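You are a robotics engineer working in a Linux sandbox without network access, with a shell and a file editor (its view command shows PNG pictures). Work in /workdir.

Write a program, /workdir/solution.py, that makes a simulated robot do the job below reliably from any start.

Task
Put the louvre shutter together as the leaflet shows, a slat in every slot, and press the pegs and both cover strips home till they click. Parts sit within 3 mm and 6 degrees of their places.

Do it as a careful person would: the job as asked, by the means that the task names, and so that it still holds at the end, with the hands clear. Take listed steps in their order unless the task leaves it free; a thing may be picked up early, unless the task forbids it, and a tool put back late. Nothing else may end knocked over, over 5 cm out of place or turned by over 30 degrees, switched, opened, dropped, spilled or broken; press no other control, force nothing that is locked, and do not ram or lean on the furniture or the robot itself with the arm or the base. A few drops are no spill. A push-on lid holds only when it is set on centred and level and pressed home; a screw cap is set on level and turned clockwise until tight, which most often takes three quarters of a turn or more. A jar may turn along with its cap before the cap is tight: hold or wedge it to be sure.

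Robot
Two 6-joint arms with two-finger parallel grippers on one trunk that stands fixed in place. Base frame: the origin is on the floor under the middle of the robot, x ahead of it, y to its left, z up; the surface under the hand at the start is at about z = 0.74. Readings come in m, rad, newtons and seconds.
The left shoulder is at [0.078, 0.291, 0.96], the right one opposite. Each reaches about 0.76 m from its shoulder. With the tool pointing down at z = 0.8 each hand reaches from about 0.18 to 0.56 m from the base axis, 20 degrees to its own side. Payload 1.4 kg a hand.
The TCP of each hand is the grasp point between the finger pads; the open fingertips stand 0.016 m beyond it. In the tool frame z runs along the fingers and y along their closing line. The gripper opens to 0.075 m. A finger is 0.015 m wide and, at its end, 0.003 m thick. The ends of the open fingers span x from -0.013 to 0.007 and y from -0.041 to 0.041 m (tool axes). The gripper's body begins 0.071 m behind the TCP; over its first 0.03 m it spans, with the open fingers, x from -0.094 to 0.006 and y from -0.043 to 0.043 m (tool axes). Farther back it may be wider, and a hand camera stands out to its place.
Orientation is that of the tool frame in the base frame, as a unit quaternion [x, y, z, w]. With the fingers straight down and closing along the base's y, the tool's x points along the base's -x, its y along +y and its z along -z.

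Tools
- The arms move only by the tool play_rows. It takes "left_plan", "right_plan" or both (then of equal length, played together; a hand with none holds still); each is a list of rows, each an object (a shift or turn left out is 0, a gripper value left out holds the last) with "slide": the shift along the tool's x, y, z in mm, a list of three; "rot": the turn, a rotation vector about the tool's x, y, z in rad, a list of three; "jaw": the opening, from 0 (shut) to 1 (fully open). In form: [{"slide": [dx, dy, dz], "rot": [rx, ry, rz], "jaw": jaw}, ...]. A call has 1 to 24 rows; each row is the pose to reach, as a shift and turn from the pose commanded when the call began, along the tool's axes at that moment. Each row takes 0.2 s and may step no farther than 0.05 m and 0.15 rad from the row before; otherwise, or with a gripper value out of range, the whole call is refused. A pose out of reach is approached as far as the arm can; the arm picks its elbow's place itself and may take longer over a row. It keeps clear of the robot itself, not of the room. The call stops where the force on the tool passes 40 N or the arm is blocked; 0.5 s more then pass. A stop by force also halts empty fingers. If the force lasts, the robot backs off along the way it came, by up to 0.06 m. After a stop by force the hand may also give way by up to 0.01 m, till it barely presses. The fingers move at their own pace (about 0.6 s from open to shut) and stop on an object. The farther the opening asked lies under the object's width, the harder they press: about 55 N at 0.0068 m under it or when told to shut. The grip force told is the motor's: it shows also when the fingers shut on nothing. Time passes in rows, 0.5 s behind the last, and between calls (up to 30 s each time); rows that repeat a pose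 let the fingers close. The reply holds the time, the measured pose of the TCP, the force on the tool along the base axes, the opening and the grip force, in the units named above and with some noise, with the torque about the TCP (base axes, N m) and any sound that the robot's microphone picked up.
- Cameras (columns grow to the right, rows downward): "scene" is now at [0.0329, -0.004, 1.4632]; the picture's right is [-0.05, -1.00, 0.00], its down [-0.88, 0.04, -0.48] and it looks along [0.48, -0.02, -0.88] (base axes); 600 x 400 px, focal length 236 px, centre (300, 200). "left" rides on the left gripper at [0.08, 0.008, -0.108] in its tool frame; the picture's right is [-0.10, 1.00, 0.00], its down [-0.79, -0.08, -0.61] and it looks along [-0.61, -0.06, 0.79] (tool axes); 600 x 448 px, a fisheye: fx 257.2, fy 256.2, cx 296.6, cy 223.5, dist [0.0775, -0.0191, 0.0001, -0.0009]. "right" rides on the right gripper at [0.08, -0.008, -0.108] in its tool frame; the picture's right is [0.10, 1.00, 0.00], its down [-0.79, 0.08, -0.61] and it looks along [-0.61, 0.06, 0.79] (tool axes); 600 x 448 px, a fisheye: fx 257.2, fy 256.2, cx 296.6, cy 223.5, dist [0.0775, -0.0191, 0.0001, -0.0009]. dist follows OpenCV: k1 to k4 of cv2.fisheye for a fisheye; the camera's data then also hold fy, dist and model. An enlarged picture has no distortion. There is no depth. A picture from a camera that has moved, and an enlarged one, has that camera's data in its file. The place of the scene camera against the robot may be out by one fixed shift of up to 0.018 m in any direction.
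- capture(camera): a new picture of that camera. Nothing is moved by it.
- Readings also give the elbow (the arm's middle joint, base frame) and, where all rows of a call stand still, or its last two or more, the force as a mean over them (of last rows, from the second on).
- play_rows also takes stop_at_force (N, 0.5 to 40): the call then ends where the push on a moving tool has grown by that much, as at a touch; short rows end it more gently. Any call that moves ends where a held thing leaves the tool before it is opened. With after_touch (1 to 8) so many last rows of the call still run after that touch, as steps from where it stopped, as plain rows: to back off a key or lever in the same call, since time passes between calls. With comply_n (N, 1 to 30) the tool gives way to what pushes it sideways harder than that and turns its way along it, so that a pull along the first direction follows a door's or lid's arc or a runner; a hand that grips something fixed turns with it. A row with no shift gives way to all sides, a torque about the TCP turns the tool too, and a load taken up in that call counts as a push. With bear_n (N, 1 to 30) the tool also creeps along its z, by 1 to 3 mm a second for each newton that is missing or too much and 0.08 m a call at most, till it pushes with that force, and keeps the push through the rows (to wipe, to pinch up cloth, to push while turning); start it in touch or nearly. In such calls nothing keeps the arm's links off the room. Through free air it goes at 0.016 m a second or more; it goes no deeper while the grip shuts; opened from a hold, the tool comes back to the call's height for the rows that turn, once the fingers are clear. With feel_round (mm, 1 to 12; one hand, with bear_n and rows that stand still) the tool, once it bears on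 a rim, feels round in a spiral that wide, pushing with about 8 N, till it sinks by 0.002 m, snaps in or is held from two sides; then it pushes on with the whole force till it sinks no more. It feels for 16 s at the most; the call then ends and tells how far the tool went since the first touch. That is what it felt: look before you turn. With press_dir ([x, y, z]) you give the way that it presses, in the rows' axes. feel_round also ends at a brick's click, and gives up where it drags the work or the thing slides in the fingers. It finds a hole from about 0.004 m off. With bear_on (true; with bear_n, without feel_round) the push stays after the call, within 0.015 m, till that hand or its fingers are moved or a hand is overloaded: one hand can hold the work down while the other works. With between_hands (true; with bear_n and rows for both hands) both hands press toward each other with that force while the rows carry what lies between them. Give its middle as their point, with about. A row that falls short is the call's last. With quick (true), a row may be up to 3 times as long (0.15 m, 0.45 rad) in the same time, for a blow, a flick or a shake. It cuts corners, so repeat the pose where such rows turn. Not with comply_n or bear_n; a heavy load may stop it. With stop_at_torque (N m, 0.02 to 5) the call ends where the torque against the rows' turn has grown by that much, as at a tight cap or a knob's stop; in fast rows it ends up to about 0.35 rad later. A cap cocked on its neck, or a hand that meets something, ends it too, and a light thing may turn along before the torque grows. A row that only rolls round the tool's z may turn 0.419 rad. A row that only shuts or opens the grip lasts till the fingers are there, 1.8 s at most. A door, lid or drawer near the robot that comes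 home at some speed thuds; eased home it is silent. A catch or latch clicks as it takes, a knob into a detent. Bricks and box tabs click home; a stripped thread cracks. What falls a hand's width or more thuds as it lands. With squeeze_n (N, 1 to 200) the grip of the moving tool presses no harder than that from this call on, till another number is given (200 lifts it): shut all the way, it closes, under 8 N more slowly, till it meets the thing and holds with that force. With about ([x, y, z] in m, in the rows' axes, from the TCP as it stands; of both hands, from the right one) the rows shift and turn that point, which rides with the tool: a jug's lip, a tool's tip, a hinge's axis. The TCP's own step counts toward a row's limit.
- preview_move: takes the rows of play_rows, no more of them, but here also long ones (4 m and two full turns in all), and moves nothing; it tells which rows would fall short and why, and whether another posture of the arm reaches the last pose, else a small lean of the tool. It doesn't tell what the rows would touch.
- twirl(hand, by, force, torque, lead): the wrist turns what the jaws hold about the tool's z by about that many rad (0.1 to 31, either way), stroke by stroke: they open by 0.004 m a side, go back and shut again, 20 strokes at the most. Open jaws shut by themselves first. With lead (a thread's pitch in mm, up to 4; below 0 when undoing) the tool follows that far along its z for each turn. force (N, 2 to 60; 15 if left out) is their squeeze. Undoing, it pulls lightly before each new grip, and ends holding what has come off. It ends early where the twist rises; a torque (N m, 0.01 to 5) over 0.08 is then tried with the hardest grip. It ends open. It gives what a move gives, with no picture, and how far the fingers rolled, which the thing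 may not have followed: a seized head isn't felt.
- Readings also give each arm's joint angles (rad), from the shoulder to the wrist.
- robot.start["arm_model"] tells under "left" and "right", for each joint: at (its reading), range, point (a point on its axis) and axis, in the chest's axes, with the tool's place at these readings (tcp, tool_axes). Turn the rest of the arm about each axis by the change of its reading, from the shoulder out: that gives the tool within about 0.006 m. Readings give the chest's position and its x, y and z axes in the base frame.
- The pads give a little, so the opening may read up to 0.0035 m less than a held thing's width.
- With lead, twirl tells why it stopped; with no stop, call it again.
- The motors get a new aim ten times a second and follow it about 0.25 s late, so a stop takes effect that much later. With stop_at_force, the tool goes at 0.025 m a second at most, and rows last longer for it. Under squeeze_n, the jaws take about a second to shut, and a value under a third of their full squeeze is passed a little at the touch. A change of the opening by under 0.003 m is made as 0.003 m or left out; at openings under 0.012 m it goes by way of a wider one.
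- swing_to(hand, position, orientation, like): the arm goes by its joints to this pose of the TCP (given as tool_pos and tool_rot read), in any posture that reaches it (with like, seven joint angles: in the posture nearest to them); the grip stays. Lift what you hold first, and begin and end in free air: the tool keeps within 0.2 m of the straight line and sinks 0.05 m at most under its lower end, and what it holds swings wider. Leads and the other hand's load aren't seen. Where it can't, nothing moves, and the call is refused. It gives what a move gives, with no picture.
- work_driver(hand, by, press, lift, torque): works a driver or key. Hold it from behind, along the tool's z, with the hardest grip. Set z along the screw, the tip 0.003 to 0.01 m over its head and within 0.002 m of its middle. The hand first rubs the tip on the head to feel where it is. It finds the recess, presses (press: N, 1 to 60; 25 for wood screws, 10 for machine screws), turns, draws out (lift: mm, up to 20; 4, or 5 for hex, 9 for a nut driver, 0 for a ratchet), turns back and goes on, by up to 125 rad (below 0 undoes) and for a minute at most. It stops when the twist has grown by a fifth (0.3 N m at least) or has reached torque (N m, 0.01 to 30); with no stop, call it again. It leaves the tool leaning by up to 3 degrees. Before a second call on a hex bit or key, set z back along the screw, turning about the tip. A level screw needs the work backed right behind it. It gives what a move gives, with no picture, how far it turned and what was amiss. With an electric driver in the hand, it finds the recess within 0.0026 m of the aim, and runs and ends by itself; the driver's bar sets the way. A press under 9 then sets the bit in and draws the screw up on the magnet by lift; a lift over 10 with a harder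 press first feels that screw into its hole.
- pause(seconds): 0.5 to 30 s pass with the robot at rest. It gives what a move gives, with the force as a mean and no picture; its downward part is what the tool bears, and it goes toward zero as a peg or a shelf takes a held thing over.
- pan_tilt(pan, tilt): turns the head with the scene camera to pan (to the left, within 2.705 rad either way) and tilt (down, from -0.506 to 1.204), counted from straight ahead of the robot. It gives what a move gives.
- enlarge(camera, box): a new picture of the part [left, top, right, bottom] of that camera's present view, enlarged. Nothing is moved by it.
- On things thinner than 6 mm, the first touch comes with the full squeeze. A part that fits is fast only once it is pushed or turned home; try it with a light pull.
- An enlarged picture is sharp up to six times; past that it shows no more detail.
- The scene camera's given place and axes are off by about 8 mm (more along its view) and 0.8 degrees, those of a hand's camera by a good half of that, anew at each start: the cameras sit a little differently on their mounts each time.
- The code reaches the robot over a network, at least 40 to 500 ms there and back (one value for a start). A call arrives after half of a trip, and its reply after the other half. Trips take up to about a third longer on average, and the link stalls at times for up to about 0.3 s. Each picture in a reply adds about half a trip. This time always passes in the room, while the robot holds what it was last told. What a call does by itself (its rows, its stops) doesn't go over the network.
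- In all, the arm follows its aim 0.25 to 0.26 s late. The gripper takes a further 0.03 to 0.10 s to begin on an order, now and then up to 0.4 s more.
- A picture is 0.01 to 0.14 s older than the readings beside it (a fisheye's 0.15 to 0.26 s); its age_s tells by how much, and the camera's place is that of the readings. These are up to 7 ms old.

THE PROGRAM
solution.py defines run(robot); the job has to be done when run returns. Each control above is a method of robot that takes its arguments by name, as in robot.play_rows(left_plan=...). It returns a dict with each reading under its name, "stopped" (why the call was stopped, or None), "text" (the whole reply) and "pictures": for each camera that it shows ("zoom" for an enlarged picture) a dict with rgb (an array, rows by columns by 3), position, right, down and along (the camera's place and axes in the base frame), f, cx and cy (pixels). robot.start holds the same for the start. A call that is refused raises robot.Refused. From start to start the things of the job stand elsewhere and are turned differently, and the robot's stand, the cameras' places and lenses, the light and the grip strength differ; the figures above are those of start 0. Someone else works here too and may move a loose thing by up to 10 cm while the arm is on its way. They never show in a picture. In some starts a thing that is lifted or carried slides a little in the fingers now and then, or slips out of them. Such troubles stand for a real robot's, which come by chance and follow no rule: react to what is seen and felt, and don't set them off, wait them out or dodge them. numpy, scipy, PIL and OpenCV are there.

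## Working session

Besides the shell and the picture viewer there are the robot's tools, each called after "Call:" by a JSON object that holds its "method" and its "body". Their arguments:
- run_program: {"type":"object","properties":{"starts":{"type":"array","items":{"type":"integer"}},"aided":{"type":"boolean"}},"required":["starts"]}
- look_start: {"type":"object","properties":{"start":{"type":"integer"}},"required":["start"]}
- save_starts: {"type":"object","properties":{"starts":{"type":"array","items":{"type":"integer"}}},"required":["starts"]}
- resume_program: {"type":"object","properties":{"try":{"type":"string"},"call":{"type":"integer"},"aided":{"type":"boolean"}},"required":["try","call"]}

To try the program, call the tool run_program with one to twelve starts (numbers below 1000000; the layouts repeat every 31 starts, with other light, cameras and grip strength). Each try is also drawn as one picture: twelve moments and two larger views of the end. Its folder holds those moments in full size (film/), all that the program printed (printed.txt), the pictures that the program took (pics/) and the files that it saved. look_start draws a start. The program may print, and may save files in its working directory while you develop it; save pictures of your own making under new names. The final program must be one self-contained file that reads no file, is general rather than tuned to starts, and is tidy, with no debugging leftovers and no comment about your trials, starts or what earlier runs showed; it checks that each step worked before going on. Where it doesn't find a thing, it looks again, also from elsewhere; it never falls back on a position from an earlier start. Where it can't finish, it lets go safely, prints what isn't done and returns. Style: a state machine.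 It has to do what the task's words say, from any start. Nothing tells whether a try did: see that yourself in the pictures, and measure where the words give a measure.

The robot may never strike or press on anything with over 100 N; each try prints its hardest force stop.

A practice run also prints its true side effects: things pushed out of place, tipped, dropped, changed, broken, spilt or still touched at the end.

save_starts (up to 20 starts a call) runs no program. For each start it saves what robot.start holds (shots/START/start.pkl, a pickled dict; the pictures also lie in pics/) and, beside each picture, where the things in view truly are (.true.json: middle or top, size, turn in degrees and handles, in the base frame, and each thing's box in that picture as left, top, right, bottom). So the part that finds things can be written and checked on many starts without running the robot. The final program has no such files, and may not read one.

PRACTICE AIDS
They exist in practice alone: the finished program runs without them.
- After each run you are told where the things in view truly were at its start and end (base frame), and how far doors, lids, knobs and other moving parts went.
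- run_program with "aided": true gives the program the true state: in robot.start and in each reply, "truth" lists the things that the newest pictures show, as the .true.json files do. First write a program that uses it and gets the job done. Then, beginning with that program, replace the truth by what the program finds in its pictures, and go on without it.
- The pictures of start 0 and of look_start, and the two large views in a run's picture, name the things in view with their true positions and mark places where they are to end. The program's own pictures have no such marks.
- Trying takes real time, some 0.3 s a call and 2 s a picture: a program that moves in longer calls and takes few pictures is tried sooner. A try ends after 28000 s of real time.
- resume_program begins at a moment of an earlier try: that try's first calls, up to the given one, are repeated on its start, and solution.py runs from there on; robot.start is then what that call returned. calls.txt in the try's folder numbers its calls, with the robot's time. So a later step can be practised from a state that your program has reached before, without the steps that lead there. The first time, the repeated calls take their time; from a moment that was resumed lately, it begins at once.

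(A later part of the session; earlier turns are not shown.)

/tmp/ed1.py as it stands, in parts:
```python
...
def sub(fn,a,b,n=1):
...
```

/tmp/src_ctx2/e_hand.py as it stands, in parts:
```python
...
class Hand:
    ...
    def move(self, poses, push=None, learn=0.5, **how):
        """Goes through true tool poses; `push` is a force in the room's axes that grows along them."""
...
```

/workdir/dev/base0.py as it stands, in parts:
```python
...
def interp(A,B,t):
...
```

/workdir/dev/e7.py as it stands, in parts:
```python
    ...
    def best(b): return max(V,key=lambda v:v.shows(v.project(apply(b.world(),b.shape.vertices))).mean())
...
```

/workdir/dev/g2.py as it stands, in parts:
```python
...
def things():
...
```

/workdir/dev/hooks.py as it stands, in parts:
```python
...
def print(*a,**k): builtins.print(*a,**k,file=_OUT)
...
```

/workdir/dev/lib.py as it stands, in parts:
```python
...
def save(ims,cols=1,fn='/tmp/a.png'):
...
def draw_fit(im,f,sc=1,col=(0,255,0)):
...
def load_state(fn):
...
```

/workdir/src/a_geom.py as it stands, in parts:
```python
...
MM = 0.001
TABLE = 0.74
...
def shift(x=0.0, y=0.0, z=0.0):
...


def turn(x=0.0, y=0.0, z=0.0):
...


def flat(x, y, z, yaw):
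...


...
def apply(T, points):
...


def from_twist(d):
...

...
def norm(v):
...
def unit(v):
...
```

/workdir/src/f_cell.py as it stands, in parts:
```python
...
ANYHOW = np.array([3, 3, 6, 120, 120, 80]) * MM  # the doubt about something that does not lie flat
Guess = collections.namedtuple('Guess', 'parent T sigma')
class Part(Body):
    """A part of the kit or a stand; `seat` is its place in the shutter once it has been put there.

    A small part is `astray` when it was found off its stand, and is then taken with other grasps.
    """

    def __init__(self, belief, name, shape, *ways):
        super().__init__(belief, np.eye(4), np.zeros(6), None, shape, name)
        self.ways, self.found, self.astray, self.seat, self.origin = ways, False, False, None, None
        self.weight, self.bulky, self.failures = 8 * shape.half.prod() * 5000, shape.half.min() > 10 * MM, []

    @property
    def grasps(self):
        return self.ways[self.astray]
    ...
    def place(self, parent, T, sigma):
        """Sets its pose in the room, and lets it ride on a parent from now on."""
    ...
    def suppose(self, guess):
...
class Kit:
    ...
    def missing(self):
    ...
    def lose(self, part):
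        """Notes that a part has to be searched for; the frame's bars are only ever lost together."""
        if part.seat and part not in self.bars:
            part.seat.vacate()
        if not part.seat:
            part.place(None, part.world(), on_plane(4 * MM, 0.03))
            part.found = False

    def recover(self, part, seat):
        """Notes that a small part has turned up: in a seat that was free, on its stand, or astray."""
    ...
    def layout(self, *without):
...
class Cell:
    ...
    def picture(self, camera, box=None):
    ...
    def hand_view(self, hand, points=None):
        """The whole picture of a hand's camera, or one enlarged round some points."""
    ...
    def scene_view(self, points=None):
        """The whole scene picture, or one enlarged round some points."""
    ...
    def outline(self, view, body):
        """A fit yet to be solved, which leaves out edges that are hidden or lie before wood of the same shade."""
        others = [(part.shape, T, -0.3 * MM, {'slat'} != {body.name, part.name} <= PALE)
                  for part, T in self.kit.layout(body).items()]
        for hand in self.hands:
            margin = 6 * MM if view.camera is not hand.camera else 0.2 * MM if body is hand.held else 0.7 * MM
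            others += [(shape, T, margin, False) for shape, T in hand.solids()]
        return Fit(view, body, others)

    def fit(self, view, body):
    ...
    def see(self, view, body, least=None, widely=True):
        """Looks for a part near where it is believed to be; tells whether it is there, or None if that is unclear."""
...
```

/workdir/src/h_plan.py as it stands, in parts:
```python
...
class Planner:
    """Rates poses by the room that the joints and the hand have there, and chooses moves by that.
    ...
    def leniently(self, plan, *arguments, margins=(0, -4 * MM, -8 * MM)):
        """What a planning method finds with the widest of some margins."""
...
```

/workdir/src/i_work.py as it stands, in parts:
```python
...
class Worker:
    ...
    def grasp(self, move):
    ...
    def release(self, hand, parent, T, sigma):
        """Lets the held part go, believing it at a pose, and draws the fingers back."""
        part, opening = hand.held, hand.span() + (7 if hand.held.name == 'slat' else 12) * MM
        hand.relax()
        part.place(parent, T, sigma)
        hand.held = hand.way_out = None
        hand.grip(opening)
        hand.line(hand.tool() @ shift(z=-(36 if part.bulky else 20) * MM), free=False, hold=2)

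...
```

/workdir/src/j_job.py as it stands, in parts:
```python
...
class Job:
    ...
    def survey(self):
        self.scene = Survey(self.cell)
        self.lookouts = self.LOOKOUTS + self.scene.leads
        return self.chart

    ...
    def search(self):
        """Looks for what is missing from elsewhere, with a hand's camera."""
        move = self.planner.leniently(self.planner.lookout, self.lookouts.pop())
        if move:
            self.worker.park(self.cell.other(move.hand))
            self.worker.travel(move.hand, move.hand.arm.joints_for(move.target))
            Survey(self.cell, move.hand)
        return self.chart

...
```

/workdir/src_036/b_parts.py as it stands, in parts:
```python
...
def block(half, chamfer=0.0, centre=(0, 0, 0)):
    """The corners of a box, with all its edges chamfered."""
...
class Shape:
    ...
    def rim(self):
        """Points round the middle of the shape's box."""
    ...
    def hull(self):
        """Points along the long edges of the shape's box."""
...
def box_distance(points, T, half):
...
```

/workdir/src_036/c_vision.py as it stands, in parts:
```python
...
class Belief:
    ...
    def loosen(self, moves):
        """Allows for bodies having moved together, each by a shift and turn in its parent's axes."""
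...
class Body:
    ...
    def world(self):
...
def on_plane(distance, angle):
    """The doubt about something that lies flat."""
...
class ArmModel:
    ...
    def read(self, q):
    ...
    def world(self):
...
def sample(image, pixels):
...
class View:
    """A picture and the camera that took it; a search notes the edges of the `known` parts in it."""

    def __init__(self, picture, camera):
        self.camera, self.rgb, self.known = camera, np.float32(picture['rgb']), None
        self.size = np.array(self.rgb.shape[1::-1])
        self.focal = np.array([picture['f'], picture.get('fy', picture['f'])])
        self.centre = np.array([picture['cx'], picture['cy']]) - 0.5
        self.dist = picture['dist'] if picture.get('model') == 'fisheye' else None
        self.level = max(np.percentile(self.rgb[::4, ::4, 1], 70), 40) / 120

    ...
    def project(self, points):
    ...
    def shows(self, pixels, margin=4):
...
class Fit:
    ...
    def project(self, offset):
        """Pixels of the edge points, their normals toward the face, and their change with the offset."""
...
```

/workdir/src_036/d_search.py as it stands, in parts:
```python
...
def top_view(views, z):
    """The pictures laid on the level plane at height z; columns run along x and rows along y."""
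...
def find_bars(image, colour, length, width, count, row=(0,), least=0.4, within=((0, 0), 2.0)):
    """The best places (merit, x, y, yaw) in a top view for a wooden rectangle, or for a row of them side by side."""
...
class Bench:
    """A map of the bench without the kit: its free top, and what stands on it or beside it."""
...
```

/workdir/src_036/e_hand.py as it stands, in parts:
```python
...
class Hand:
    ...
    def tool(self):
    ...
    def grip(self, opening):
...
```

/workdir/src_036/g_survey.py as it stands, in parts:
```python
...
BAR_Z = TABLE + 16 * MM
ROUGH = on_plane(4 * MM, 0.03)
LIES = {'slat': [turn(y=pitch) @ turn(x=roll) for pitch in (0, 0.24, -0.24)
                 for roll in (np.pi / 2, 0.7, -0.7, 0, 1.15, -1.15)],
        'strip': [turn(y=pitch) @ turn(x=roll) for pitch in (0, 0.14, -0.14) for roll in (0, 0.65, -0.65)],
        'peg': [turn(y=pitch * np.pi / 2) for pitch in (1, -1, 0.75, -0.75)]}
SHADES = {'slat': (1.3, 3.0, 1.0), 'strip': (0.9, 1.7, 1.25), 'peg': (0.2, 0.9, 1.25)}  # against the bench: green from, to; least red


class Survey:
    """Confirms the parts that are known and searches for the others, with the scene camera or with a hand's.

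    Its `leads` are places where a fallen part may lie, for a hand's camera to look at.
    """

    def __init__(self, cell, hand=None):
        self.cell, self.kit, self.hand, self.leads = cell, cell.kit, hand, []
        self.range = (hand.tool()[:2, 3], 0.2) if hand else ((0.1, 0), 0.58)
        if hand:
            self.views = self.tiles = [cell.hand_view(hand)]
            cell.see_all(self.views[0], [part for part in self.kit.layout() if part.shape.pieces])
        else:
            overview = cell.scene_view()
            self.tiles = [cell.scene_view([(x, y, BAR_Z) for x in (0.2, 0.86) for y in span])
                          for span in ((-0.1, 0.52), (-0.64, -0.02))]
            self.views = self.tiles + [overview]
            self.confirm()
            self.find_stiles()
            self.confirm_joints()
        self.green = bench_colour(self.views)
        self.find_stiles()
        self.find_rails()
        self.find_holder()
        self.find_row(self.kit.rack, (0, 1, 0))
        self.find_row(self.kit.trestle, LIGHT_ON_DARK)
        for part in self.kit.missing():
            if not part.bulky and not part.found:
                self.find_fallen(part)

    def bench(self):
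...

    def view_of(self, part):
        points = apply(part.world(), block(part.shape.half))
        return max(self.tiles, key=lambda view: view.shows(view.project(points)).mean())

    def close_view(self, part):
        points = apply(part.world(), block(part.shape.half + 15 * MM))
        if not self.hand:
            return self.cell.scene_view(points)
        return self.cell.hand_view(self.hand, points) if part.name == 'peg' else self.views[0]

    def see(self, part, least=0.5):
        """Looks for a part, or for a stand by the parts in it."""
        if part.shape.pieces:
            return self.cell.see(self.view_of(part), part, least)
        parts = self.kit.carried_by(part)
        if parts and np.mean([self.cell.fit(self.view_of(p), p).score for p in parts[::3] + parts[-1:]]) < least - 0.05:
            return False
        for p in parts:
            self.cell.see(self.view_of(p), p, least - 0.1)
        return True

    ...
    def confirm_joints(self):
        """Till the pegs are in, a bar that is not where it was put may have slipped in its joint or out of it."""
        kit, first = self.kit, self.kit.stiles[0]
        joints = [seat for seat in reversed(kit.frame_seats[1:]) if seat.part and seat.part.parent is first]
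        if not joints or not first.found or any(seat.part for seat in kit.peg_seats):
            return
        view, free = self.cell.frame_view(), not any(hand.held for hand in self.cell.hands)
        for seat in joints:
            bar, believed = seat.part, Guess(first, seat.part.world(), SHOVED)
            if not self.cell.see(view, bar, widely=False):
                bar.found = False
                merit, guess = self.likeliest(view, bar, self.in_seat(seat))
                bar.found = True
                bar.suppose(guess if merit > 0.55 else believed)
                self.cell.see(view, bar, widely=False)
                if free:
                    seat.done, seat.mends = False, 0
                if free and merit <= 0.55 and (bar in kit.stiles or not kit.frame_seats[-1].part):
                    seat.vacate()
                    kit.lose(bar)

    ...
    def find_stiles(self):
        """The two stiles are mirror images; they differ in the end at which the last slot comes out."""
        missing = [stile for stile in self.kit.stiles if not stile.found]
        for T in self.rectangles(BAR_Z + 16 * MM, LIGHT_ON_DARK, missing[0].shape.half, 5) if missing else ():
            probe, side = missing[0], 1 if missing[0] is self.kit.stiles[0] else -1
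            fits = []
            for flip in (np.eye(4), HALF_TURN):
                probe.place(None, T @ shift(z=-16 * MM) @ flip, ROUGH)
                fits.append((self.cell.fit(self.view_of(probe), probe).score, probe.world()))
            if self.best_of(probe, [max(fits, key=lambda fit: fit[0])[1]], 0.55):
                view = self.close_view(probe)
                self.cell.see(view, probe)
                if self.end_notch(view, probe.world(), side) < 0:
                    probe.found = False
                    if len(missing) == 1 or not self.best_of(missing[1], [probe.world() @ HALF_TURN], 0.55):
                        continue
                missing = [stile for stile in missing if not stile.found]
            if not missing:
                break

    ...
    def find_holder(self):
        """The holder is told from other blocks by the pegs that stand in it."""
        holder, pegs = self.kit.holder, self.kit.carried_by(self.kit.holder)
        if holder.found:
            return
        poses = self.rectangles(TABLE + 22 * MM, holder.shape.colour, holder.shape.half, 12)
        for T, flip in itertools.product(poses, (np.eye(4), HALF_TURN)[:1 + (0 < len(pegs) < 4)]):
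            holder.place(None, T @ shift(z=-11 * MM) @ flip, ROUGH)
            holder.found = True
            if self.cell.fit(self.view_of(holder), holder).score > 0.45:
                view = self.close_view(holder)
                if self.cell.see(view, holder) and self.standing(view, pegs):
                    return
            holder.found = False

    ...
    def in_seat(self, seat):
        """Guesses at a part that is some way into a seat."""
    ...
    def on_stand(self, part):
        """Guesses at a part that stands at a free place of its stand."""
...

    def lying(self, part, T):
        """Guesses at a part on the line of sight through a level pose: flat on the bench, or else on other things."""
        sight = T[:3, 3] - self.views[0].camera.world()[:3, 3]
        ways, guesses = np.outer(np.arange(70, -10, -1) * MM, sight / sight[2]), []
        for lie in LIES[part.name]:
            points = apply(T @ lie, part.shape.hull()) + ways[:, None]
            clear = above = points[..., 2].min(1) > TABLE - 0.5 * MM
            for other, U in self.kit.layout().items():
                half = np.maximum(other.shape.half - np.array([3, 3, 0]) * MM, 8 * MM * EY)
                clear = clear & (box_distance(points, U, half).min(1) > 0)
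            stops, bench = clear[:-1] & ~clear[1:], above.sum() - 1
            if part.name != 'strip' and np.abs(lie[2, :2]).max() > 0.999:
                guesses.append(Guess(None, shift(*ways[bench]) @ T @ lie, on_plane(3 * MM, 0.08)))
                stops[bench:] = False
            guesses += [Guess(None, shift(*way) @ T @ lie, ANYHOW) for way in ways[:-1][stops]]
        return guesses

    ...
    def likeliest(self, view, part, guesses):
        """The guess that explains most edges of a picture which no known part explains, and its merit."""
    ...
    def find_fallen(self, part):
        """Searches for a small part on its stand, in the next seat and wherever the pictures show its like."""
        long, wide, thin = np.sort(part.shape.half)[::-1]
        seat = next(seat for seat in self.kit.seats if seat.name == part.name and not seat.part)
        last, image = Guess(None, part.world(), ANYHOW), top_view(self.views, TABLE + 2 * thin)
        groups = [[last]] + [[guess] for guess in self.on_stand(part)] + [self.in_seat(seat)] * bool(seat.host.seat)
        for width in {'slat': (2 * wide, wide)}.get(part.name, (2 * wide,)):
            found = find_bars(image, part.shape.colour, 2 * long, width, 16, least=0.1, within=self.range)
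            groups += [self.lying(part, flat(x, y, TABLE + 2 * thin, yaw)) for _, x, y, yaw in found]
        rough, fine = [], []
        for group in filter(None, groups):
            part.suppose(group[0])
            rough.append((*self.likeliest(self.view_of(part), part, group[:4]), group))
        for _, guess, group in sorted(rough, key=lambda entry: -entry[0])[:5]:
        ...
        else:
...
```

View /tmp/a.png

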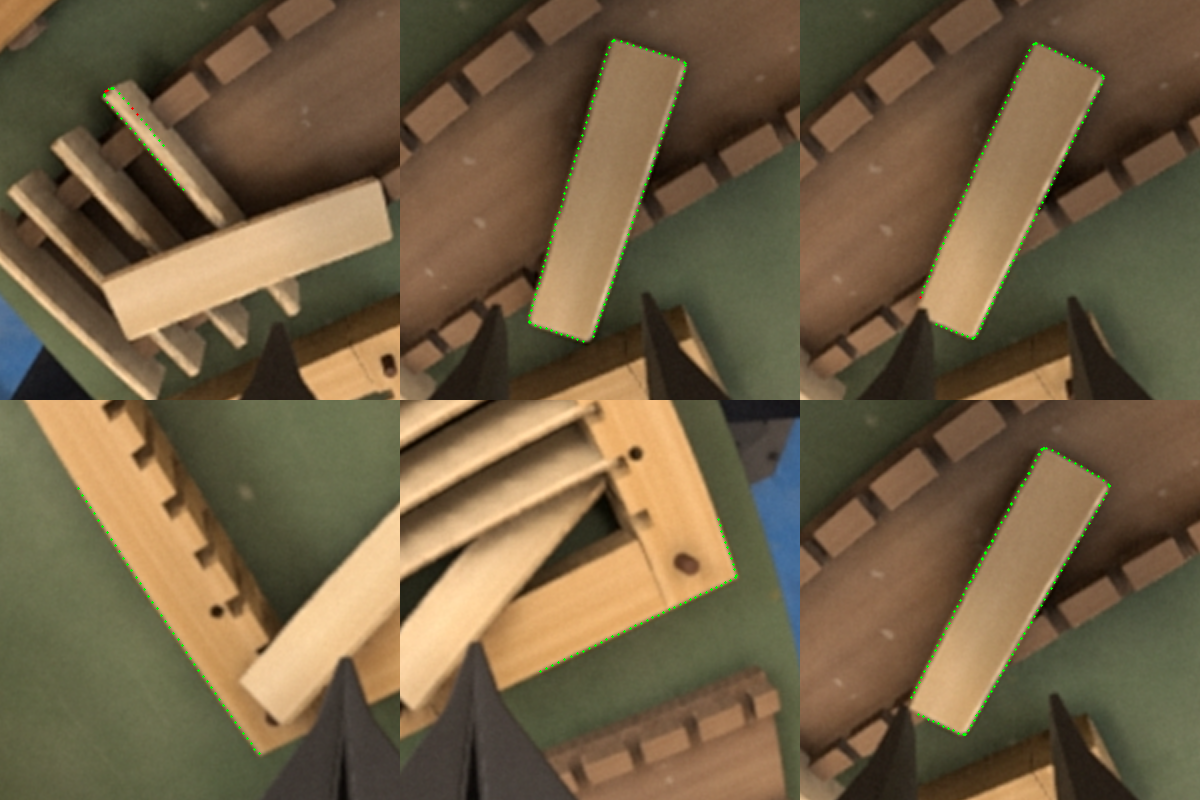

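```bash
cd /workdir; cat src/d_search.py | sed -n 1,62p; grep -n "def slat_shape" -A6 src/b_parts.py; grep -n "def loosen" -A10 src/a_geom.py src/c_vision.py | cut -d- -f3- | head -14
```

```text
# ---------------------------------------------------------------- finding things on the bench

CELL = 2 * MM
GRID_ORIGIN, GRID_SIZE = np.array([0.1, -0.7]), (420, 650)
GRID = GRID_ORIGIN + CELL * np.dstack(np.meshgrid(*map(np.arange, GRID_SIZE)))
MIDDLE = (np.abs(GRID - (0.5, -0.12)) < (0.13, 0.25)).all(-1)


def top_view(views, z):
    """The pictures laid on the level plane at height z; columns run along x and rows along y."""
    points = np.dstack([GRID, np.full(GRID.shape[:2], z)])
    image, best = np.zeros(points.shape, np.float32), np.zeros(GRID.shape[:2])
    for view in views:
        pixels = view.project(points)
        merit = np.minimum(pixels, view.size - 1 - pixels).min(-1) * view.focal[0] ** 2
        image[merit > best] = sample(view.rgb, pixels)[merit > best]
        best = np.maximum(best, merit)
    return image / np.float32(views[0].level)


def cells(points):
    """Rows and columns of the grid under points."""
    index = np.clip(np.nan_to_num((points[..., :2] - GRID_ORIGIN) / CELL + 0.5), 0, np.array(GRID_SIZE) - 1).astype(int)
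    return index[..., 1], index[..., 0]


def outline(points):
    """The convex outline of points, as a polygon on the grid."""
    return cv2.convexHull(np.int32(np.round((points[:, :2] - GRID_ORIGIN) / CELL)))


def disc(radius):
    size = 2 * round(radius / CELL) + 1
    return cv2.getStructuringElement(cv2.MORPH_ELLIPSE, (size, size))


def woodiness(image):
    """Above 0 for wood, below 0 for the green that covers most of a top view's middle."""
    tint = (image[..., 0] - image[..., 1]) / (image[..., 0] + image[..., 1] + 20)
    return tint - np.percentile(np.append(tint[MIDDLE & image.any(-1)], 0), 30) - 0.055


def bench_colour(views):
    image = top_view(views, TABLE)
    green = MIDDLE & (woodiness(image) < 0) & (image[..., 1] > 1.15 * image[..., 2])
    return np.median(image[green], 0) * views[0].level if green.any() else np.full(3, 100.0)


def find_bars(image, colour, length, width, count, row=(0,), least=0.4, within=((0, 0), 2.0)):
    """The best places (merit, x, y, yaw) in a top view for a wooden rectangle, or for a row of them side by side."""
    side = int(np.hypot(*GRID_SIZE))
    value, wood = image @ np.float32(colour), np.clip(woodiness(image) * 30, -1, 1)
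    layers = np.dstack([cv2.Sobel(value, -1, 1, 0) / 80, cv2.Sobel(value, -1, 0, 1) / 80, wood])
    long, wide = round(length / CELL), max(1, round(width / CELL))
    found = []
    for yaw in np.linspace(0, np.pi, round(0.6 * long) + 10, endpoint=False):
        back = np.c_[rot((0, 0, yaw))[:2, :2], np.zeros(2)]
        back[:, 2] = np.array(GRID_SIZE) / 2 - back[:, :2] @ (side / 2, side / 2)
        turned = cv2.warpAffine(cv2.transform(layers, rot((0, 0, -yaw))), back, (side, side),
                                flags=cv2.INTER_LINEAR | cv2.WARP_INVERSE_MAP)
114:def slat_shape():
115-    """Its length lies along x and its thickness along y."""
116-    shape = Shape(np.array([67, 3, 16]) * MM, PALE_ON_DARK)
117-    return shape.add_piece(block(shape.half, 1.5 * MM), shortest=1.5 * MM)
118-
119-
120-def peg_shape():
src/c_vision.py:24:    def loosen(self, moves):
        """Allows for bodies having moved together, each by a shift and turn in its parent's axes."""
        mode = np.zeros(len(self.cov))
        for body, move in moves.items():
            mode[body.at] = (np.reshape(move, (2, 3)) @ body.T[:3, :3]).ravel()
        self.cov += np.outer(mode, mode)

    def update(self, H, residual):
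        """A Kalman update with measurements of unit variance."""
        gain = np.linalg.solve(H @ self.cov @ H.T + np.eye(len(H)), H @ self.cov).T
        error = gain @ residual
```

```bash
cd /workdir; cat > /tmp/e3.py <<'E'
exec(open('/tmp/ed1.py').read())
p='/workdir/src/g_survey.py'; s=open(p).read()
i=s.index('    def lying(self, part, T):')
s=s[:i]+'''    def lying(self, part):
        """Guesses at a part wherever the picture shows its like: flat on the bench, or anyhow on other things."""
        long, wide, thin = np.sort(part.shape.half)[::-1]
        guesses = []
        for height in np.array([0, 22, 44]) * MM:
            found = find_bars(top_view(self.views, TABLE + 2 * thin + height), part.shape.colour, 2 * long, 2 * wide,
                              6, least=0.1, within=self.range)
            for (_, x, y, yaw), lie in itertools.product(found, LIES[part.name]):
                level = not height and part.name != 'strip' and np.abs(lie[2, :2]).max() > 0.999
                guesses.append(Guess(None, flat(x, y, TABLE + thin + height, yaw) @ lie, FLAT if level else ANYHOW))
        return guesses

    def refined(self, part, guess):
        """A guess that has been let drift, above all along the line of sight, to where it fits best."""
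        view = self.views[0]
        for _ in range(1 + 2 * (guess.sigma is ANYHOW)):
            part.suppose(guess)
            sight = unit(guess.T[:3, 3] - view.camera.world()[:3, 3]) * (guess.sigma is ANYHOW)
            self.cell.belief.loosen({part: np.r_[12 * MM * sight, 0, 0, 0]})
            guess = guess._replace(T=guess.T @ from_twist(self.cell.fit(view, part).offset))
        return guess

    def likelihood(self, fit):
        """How likely a part lies loose where it was fitted: by its colour, its room and where it was last."""
        part, T = fit.body, fit.view.camera.world() @ fit.start @ from_twist(fit.offset)
        half, (darkest, lightest, red) = part.shape.half, SHADES[part.name]
        inside = apply(T, fit.edges[:, 0] * np.where(half < half.max(), 0.45, 0.9))
        r, g, _ = (sample(fit.view.rgb, fit.view.project(inside)[None])[0] / self.green).T
        coloured = np.mean((darkest < g) & (g < lightest) & (r > red * g))
        points = apply(T, part.shape.hull())
        room = min(points[:, 2].min() - TABLE, *(box_distance(points, U, other.shape.half).min()
                                                 for other, U in self.kit.layout().items() if other.shape.pieces))
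        near = np.exp(-(norm((T[:3, 3] - part.last)[:2]) / 0.15) ** 2)
        return min(0.2 + coloured, 1) * np.interp(room, (-10 * MM, -3 * MM), (0.5, 1)) * (0.75 + 0.25 * near)

    def explained(self, fit):
        """How many edge points a fit explains that no known part does."""
        view = fit.view
        if view.known is None:
            known = [self.cell.outline(view, p).project(np.zeros(6))[:2] for p in self.kit.layout() if p.shape.pieces]
            view.known = [np.vstack(both) for both in zip(np.zeros((2, 0, 2)), *known)]
        pixels, normals, _ = fit.project(fit.offset)
        near = norm(pixels[:, None] - view.known[0]) < 2.2 * MM * view.focal[0] / norm(fit.start[:3, 3])
        return fit.score * min(1.3 * (~(near & (normals @ view.known[1].T > 0.9)).any(1)).sum(), fit.count)

    def merit(self, part, guess, *views):
        """How well a guess suits some pictures, from 0 to 1; with a second one, it has to suit both as it is."""
        part.suppose(guess._replace(sigma=guess.sigma / len(views) ** 2))
        fits = [self.cell.fit(view, part) for view in views]
        merit = sum(map(self.explained, fits)) / (sum(fit.count for fit in fits) + 8)
        if guess.parent is None and fits[0].count:
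            merit *= self.likelihood(fits[0]) - 0.05 * (guess.sigma is ANYHOW)
        return merit

    def find_fallen(self, part, witness):
        """Searches for a small part on its stand and in the next seat, and from close by also where it may lie."""
        seat = next(seat for seat in self.kit.seats if seat.name == part.name and not seat.part)
        guesses = self.on_stand(part) + self.in_seat(seat) * bool(seat.host.seat)
        guesses += self.lying(part) if self.hand else []
        guesses.sort(key=lambda guess: -self.merit(part, guess, self.view_of(guess.T)))
        rated = []
        for guess in guesses[:12 if self.hand else 3]:
            guess = guess if guess.parent else self.refined(part, guess)
            part.suppose(guess)
            views = [self.views[0], witness.view_of(guess.T)] if self.hand else [self.close_view(part)]
            rated.append((self.merit(part, guess, *views), guess, views))
        print('FALLEN', part.name, bool(self.hand), [(round(float(m), 2), getattr(g.parent, 'name', 0), mm(g.T[:3, 3]).round().tolist(), g.T[2, :3].round(1).tolist()) for m, g, _ in sorted(rated, key=lambda e: -e[0])[:6]])  #dbg
        merit, guess, views = max(rated, key=lambda entry: entry[0], default=(0, None, []))
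        if merit > 0.6:
            part.suppose(guess)
            if [self.cell.see(view, part, widely=False) for view in views][0]:
                return self.kit.recover(part, seat)
        part.place(None, shift(*part.last), ROUGH)
'''
open(p,'w').write(s)
sub('g_survey.py','''LIES = {'slat': [turn(y=pitch) @ turn(x=roll) for pitch in (0, 0.24, -0.24)
                 for roll in (np.pi / 2, 0.7, -0.7, 0, 1.15, -1.15)],
        'strip': [turn(y=pitch) @ turn(x=roll) for pitch in (0, 0.14, -0.14) for roll in (0, 0.65, -0.65)],
        'peg': [turn(y=pitch * np.pi / 2) for pitch in (1, -1, 0.75, -0.75)]}
SHADES = {'slat': (1.3, 3.0, 1.0), 'strip': (0.9, 1.7, 1.25), 'peg': (0.2, 0.9, 1.25)}  # against the bench: green from, to; least red
''','''FLAT = on_plane(3 * MM, 0.08)
LIES = {'slat': [turn(x=roll) for roll in (np.pi / 2, 0.9, -0.9, 0)],
        'strip': [turn(x=roll) for roll in (0, 0.65, -0.65)],
        'peg': [turn(y=pitch * np.pi / 2) for pitch in (1, -1, 0.7, -0.7, 0)]}
# A part's colour against that of the bench: the least and the most green, and the least red for that green.
SHADES = {'slat': (1.3, 3.0, 1.0), 'strip': (0.9, 1.7, 1.25), 'peg': (0.2, 0.9, 1.25)}
''')
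sub('g_survey.py','''    Its `leads` are places where a fallen part may lie, for a hand's camera to look at.
    """

    def __init__(self, cell, hand=None):
        self.cell, self.kit, self.hand, self.leads = cell, cell.kit, hand, []
        self.range = (hand.tool()[:2, 3], 0.2) if hand else ((0.1, 0), 0.58)
        if hand:
''','''    What a hand's camera finds lying about, the pictures of a survey with the scene camera have to witness.
    """

    def __init__(self, cell, hand=None, witness=None):
        self.cell, self.kit, self.hand = cell, cell.kit, hand
        if hand:
''')
sub('g_survey.py','''within=self.range)''','''within=(self.hand.tool()[:2, 3], 0.2))''')
sub('g_survey.py','''                self.find_fallen(part)
''','''                self.find_fallen(part, witness)
        for view in self.views:
            view.past = True
''')
sub('g_survey.py','''    def view_of(self, part):
        points = apply(part.world(), block(part.shape.half))
        return max(self.tiles, key=lambda view: view.shows(view.project(points)).mean())
''','''    def view_of(self, T):
        """The picture that has a pose farthest from its rim."""
        return min(self.tiles, key=lambda view: np.abs(view.project(T[:3, 3]) / view.size - 0.5).max())
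''')
s=open(p).read()
s=s.replace('self.view_of(part)','self.view_of(part.world())').replace('self.view_of(p)','self.view_of(p.world())').replace('self.view_of(probe)','self.view_of(probe.world())').replace('self.view_of(holder)','self.view_of(holder.world())')
open(p,'w').write(s)
sub('g_survey.py','''        points = apply(part.world(), block(part.shape.half + 15 * MM))
        if not self.hand:
            return self.cell.scene_view(points)
        return self.cell.hand_view(self.hand, points) if part.name == 'peg' else self.views[0]
''','''        points = apply(part.world(), block(part.shape.half + 15 * MM))
        return self.views[0] if self.hand else self.cell.scene_view(points)
''')
sub('g_survey.py','''                merit, guess = self.likeliest(view, bar, self.in_seat(seat))
''','''                merit, guess = max(((self.merit(bar, guess, view), guess) for guess in self.in_seat(seat)),
                                   key=lambda pair: pair[0])
''')
sub('c_vision.py','''    """A picture and the camera that took it; a search notes the edges of the `known` parts in it."""''','''    """A picture and the camera that took it. Once it is `past`, the hands are no longer where it shows them.

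    A search notes the edges of the `known` parts in it.
    """''')
sub('c_vision.py','''self.camera, self.rgb, self.known = camera, np.float32(picture['rgb']), None''','''self.camera, self.rgb, self.known, self.past = camera, np.float32(picture['rgb']), None, False''')
sub('f_cell.py','''        for hand in self.hands:
            margin = 6''','''        for hand in () if view.past else self.hands:
            margin = 6''')
sub('f_cell.py','''        self.ways, self.found, self.astray, self.seat, self.origin = ways, False, False, None, None
''','''        self.ways, self.found, self.astray = ways, False, False
        self.seat = self.origin = self.last = None
''')
sub('f_cell.py','''    A small part is `astray` when it was found off its stand, and is then taken with other grasps.
''','''    A small part is `astray` when it was found off its stand, and is then taken with other grasps.
    `last` is the place where it was last known for sure.
''')
sub('f_cell.py','''        if not part.seat:
            part.place(None, part.world(), on_plane(4 * MM, 0.03))
''','''        if part.parent or not part.astray:
            part.last = part.world()[:3, 3]
        if not part.seat:
            part.place(None, part.world(), on_plane(4 * MM, 0.03))
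''')
sub('i_work.py','''        hand.held = hand.way_out = None
        hand.grip(opening)''','''        part.last, hand.held, hand.way_out = T[:3, 3], None, None
        hand.grip(opening)''')
sub('j_job.py','''        self.lookouts = self.LOOKOUTS + self.scene.leads
''','''        places = [part.last for part in self.kit.missing() if part.last is not None]
        self.lookouts = self.LOOKOUTS + [(x + ahead, y, BAR_Z + 0.01) for x, y, _ in places for ahead in (0.06, -0.05, 0)]
''')
sub('j_job.py','''            Survey(self.cell, move.hand)''','''            Survey(self.cell, move.hand, self.scene)''')
E
python3 /tmp/e3.py; cat > dev/ff.py <<'E'
exec(open('/workdir/dev/lib.py').read())
def mm(v): return np.round(np.asarray(v)*1e3,1)
LAST={'036_start5':(.465,.214,.85),'036_start1':(.429,.032,.86),'036_start11':(.479,-.201,.9)}
ims=[]
for name in sys.argv[2:]:
    S,part,tiles=load_state(f'/tmp/ff/{name}_hand.pkl'); c=S.cell; t=time.time(); part.last=np.array(LAST[name.rsplit('_',1)[0]])
    for v in S.views: v.past=False; v.known=None
    for v in tiles: v.past=True; v.known=None
    for p in c.kit.parts: p.failures=[]
    W=Survey.__new__(Survey); W.tiles=tiles; print(name,end=' '); S.find_fallen(part,W); print('   ->',part.found,mm(part.world()[:3,3]),part.world()[2,:3].round(2),round(time.time()-t),'s')
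    view=S.views[0]; f=c.fit(view,part); im=cv2.resize(np.uint8(view.rgb),None,fx=2,fy=2,interpolation=cv2.INTER_CUBIC); draw_fit(im,f,2); u=(view.project(part.world()[:3,3]*(1,1,part.found)+(0,0,.76*(not part.found)))*2).astype(int); u=np.clip(u,150,[1050,746]); ims.append(im[u[1]-150:u[1]+150,u[0]-150:u[0]+150])
    if part.found:
        P=Planner(c,Bench(tiles,[apply(T, block(p.shape.half)) for p, T in c.kit.layout().items()])); seat=next(s for s in c.kit.seats if s.name==part.name and not s.part)
        m=P.leniently(P.stray_move,part,c.kit.layout(),c.kit.stiles[0].world(),seat); print('   move',m and (m.skill,m.hand.name,round(m.cost,1),mm(m.grasp.taken[:3,3])))
save(ims,6,sys.argv[1])
E
(python3 dev/ff.py /tmp/a1.png 036_start5_454 036_start5_602 036_start5_632 036_start11_276 036_start11_284 > /tmp/o1 2>&1 & python3 dev/ff.py /tmp/a2.png 036_start1_345 036_start1_598 036_start5_660 036_start5_666 036_start11_306 > /tmp/o2 2>&1; wait); cut -c1-330 /tmp/o1 /tmp/o2;  python3 -c "
import cv2,numpy as np
cv2.imwrite('/tmp/a.png',np.vstack([cv2.imread('/tmp/a1.png'),cv2.imread('/tmp/a2.png')])[:,:1500])"
```

```text
036_start5_454 FALLEN slat True [(0.78, 0, [469.0, 217.0, 788.0], [0.3, 0.9, -0.3]), (0.78, 0, [469.0, 217.0, 788.0], [0.3, 0.9, -0.2]), (0.74, 0, [469.0, 217.0, 788.0], [0.3, 0.9, -0.2]), (0.55, 0, [466.0, 214.0, 779.0], [0.3, -0.7, 0.7]), (0.55, 0, [466.0, 214.0, 779.0], [0.3, -0.7, 0.7]), (0.48, 0, [474.0, 219.0, 792.0], [0.3
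   -> True [469.3 216.8 787.4] [ 0.3   0.94 -0.13] 24 s
MARGIN -8.0 False
   move None
036_start5_602 FALLEN slat True [(0.36, 0, [513.0, 223.0, 765.0], [-0.2, 1.0, 0.1]), (0.32, 0, [512.0, 224.0, 770.0], [-0.1, 0.8, 0.6]), (0.32, 0, [512.0, 224.0, 770.0], [-0.1, 0.8, 0.6]), (0.31, 0, [512.0, 224.0, 770.0], [-0.1, 0.8, 0.6]), (0.2, 0, [507.0, 227.0, 756.0], [-0.0, -0.4, 0.9]), (0.16, 0, [354.0, 230.0, 764.0], [0.0
   -> False [465. 214. 850.] [0. 0. 1.] 24 s
036_start5_632 FALLEN slat True [(0.43, 0, [513.0, 227.0, 764.0], [-0.1, 1.0, 0.1]), (0.43, 0, [513.0, 227.0, 764.0], [-0.1, 1.0, 0.1]), (0.43, 0, [513.0, 227.0, 765.0], [-0.1, -1.0, 0.1]), (0.4, 0, [513.0, 227.0, 769.0], [-0.1, -1.0, 0.2]), (0.37, 0, [512.0, 227.0, 764.0], [-0.1, 0.8, 0.5]), (0.36, 0, [512.0, 226.0, 761.0], [-0
   -> False [465. 214. 850.] [0. 0. 1.] 26 s
036_start11_276 FALLEN peg True [(0.69, 0, [480.0, -202.0, 786.0], [-0.1, 0.0, 1.0]), (0.43, 0, [479.0, -196.0, 767.0], [0.7, -0.2, 0.7]), (0.29, 'stile', [526.0, -192.0, 772.0], [0.0, 0.0, 1.0]), (0.27, 'stile', [526.0, -192.0, 764.0], [0.0, 0.0, 1.0]), (0.26, 0, [414.0, -188.0, 806.0], [-0.2, -0.1, 1.0]), (0.21, 0, [405.0, -19
   -> True [ 479.5 -203.3  783.7] [-0.03  0.02  1.  ] 19 s
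   move ('insert', 'right', np.float64(1.2), array([-0.5,  0.2, 28.5]))
036_start11_284 FALLEN peg True [(0.59, 0, [430.0, 160.0, 823.0], [1.0, 0.0, -0.1]), (0.56, 0, [442.0, 166.0, 802.0], [1.0, 0.2, -0.0]), (0.52, 0, [441.0, 164.0, 800.0], [-1.0, -0.0, 0.1]), (0.46, 0, [441.0, 170.0, 802.0], [1.0, -0.0, -0.2]), (0.43, 0, [465.0, 167.0, 796.0], [-1.0, 0.1, -0.0]), (0.4, 0, [432.0, 158.0, 828.0], [1
   -> False [ 479. -201.  900.] [0. 0. 1.] 26 s
036_start1_345 FALLEN slat True [(0.64, 0, [407.0, 44.0, 785.0], [0.1, -0.7, 0.7]), (0.6, 0, [408.0, 44.0, 786.0], [0.1, -0.7, 0.7]), (0.53, 0, [407.0, 43.0, 792.0], [0.2, -0.6, 0.7]), (0.49, 0, [414.0, 54.0, 743.0], [-0.0, 1.0, -0.0]), (0.44, 0, [411.0, 43.0, 800.0], [-0.3, 0.7, 0.7]), (0.44, 0, [408.0, 47.0, 790.0], [0.0, 1.0,
   -> True [403.2  46.  767.4] [ 0.2  -0.74  0.64] 21 s
   move ('insert', 'right', np.float64(2.0), array([  0.5, -14.8,   0. ]))
036_start1_598 FALLEN slat True [(0.71, 0, [413.0, 46.0, 774.0], [0.2, -0.8, 0.6]), (0.47, 'stile', [395.0, 45.0, 763.0], [-0.0, 0.6, 0.8]), (0.44, 0, [376.0, -48.0, 794.0], [-0.0, -0.1, 1.0]), (0.4, 0, [418.0, 53.0, 743.0], [0.0, 1.0, -0.0]), (0.37, 0, [373.0, -25.0, 781.0], [-0.0, -0.1, 1.0]), (0.34, 0, [407.0, 7.0, 815.0], [-
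   -> True [411.3  46.6 770. ] [ 0.28 -0.76  0.58] 25 s
   move ('insert', 'right', np.float64(3.0), array([ 25.5, -14.8,   0. ]))
036_start5_660 FALLEN slat True [(0.4, 0, [513.0, 229.0, 764.0], [-0.1, -1.0, -0.1]), (0.4, 0, [513.0, 229.0, 764.0], [-0.1, 1.0, 0.1]), (0.4, 0, [513.0, 229.0, 764.0], [-0.1, 1.0, 0.1]), (0.4, 0, [513.0, 229.0, 764.0], [-0.1, -1.0, -0.0]), (0.33, 0, [512.0, 230.0, 766.0], [-0.1, 0.8, 0.6]), (0.32, 0, [512.0, 229.0, 766.0], [-0.
   -> False [465. 214. 850.] [0. 0. 1.] 30 s
036_start5_666 FALLEN slat True [(0.46, 0, [513.0, 229.0, 762.0], [-0.1, 1.0, 0.0]), (0.46, 0, [513.0, 230.0, 765.0], [-0.1, 1.0, 0.0]), (0.45, 0, [513.0, 229.0, 764.0], [-0.1, -1.0, 0.0]), (0.44, 0, [513.0, 230.0, 771.0], [-0.1, -1.0, 0.3]), (0.43, 0, [513.0, 230.0, 769.0], [-0.1, -1.0, 0.3]), (0.37, 0, [512.0, 230.0, 768.0], [
   -> False [465. 214. 850.] [0. 0. 1.] 29 s
036_start11_306 FALLEN peg True [(0.43, 0, [480.0, -206.0, 783.0], [-0.0, 0.0, 1.0]), (0.41, 0, [480.0, -200.0, 766.0], [0.7, -0.2, 0.7]), (0.4, 'stile', [526.0, -197.0, 764.0], [0.0, 0.0, 1.0]), (0.35, 'stile', [526.0, -197.0, 772.0], [0.0, 0.0, 1.0]), (0.31, 0, [387.0, -184.0, 767.0], [-0.8, -0.1, 0.6]), (0.27, 0, [398.0, -185
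   -> False [ 479. -201.  900.] [0. 0. 1.] 17 s
```

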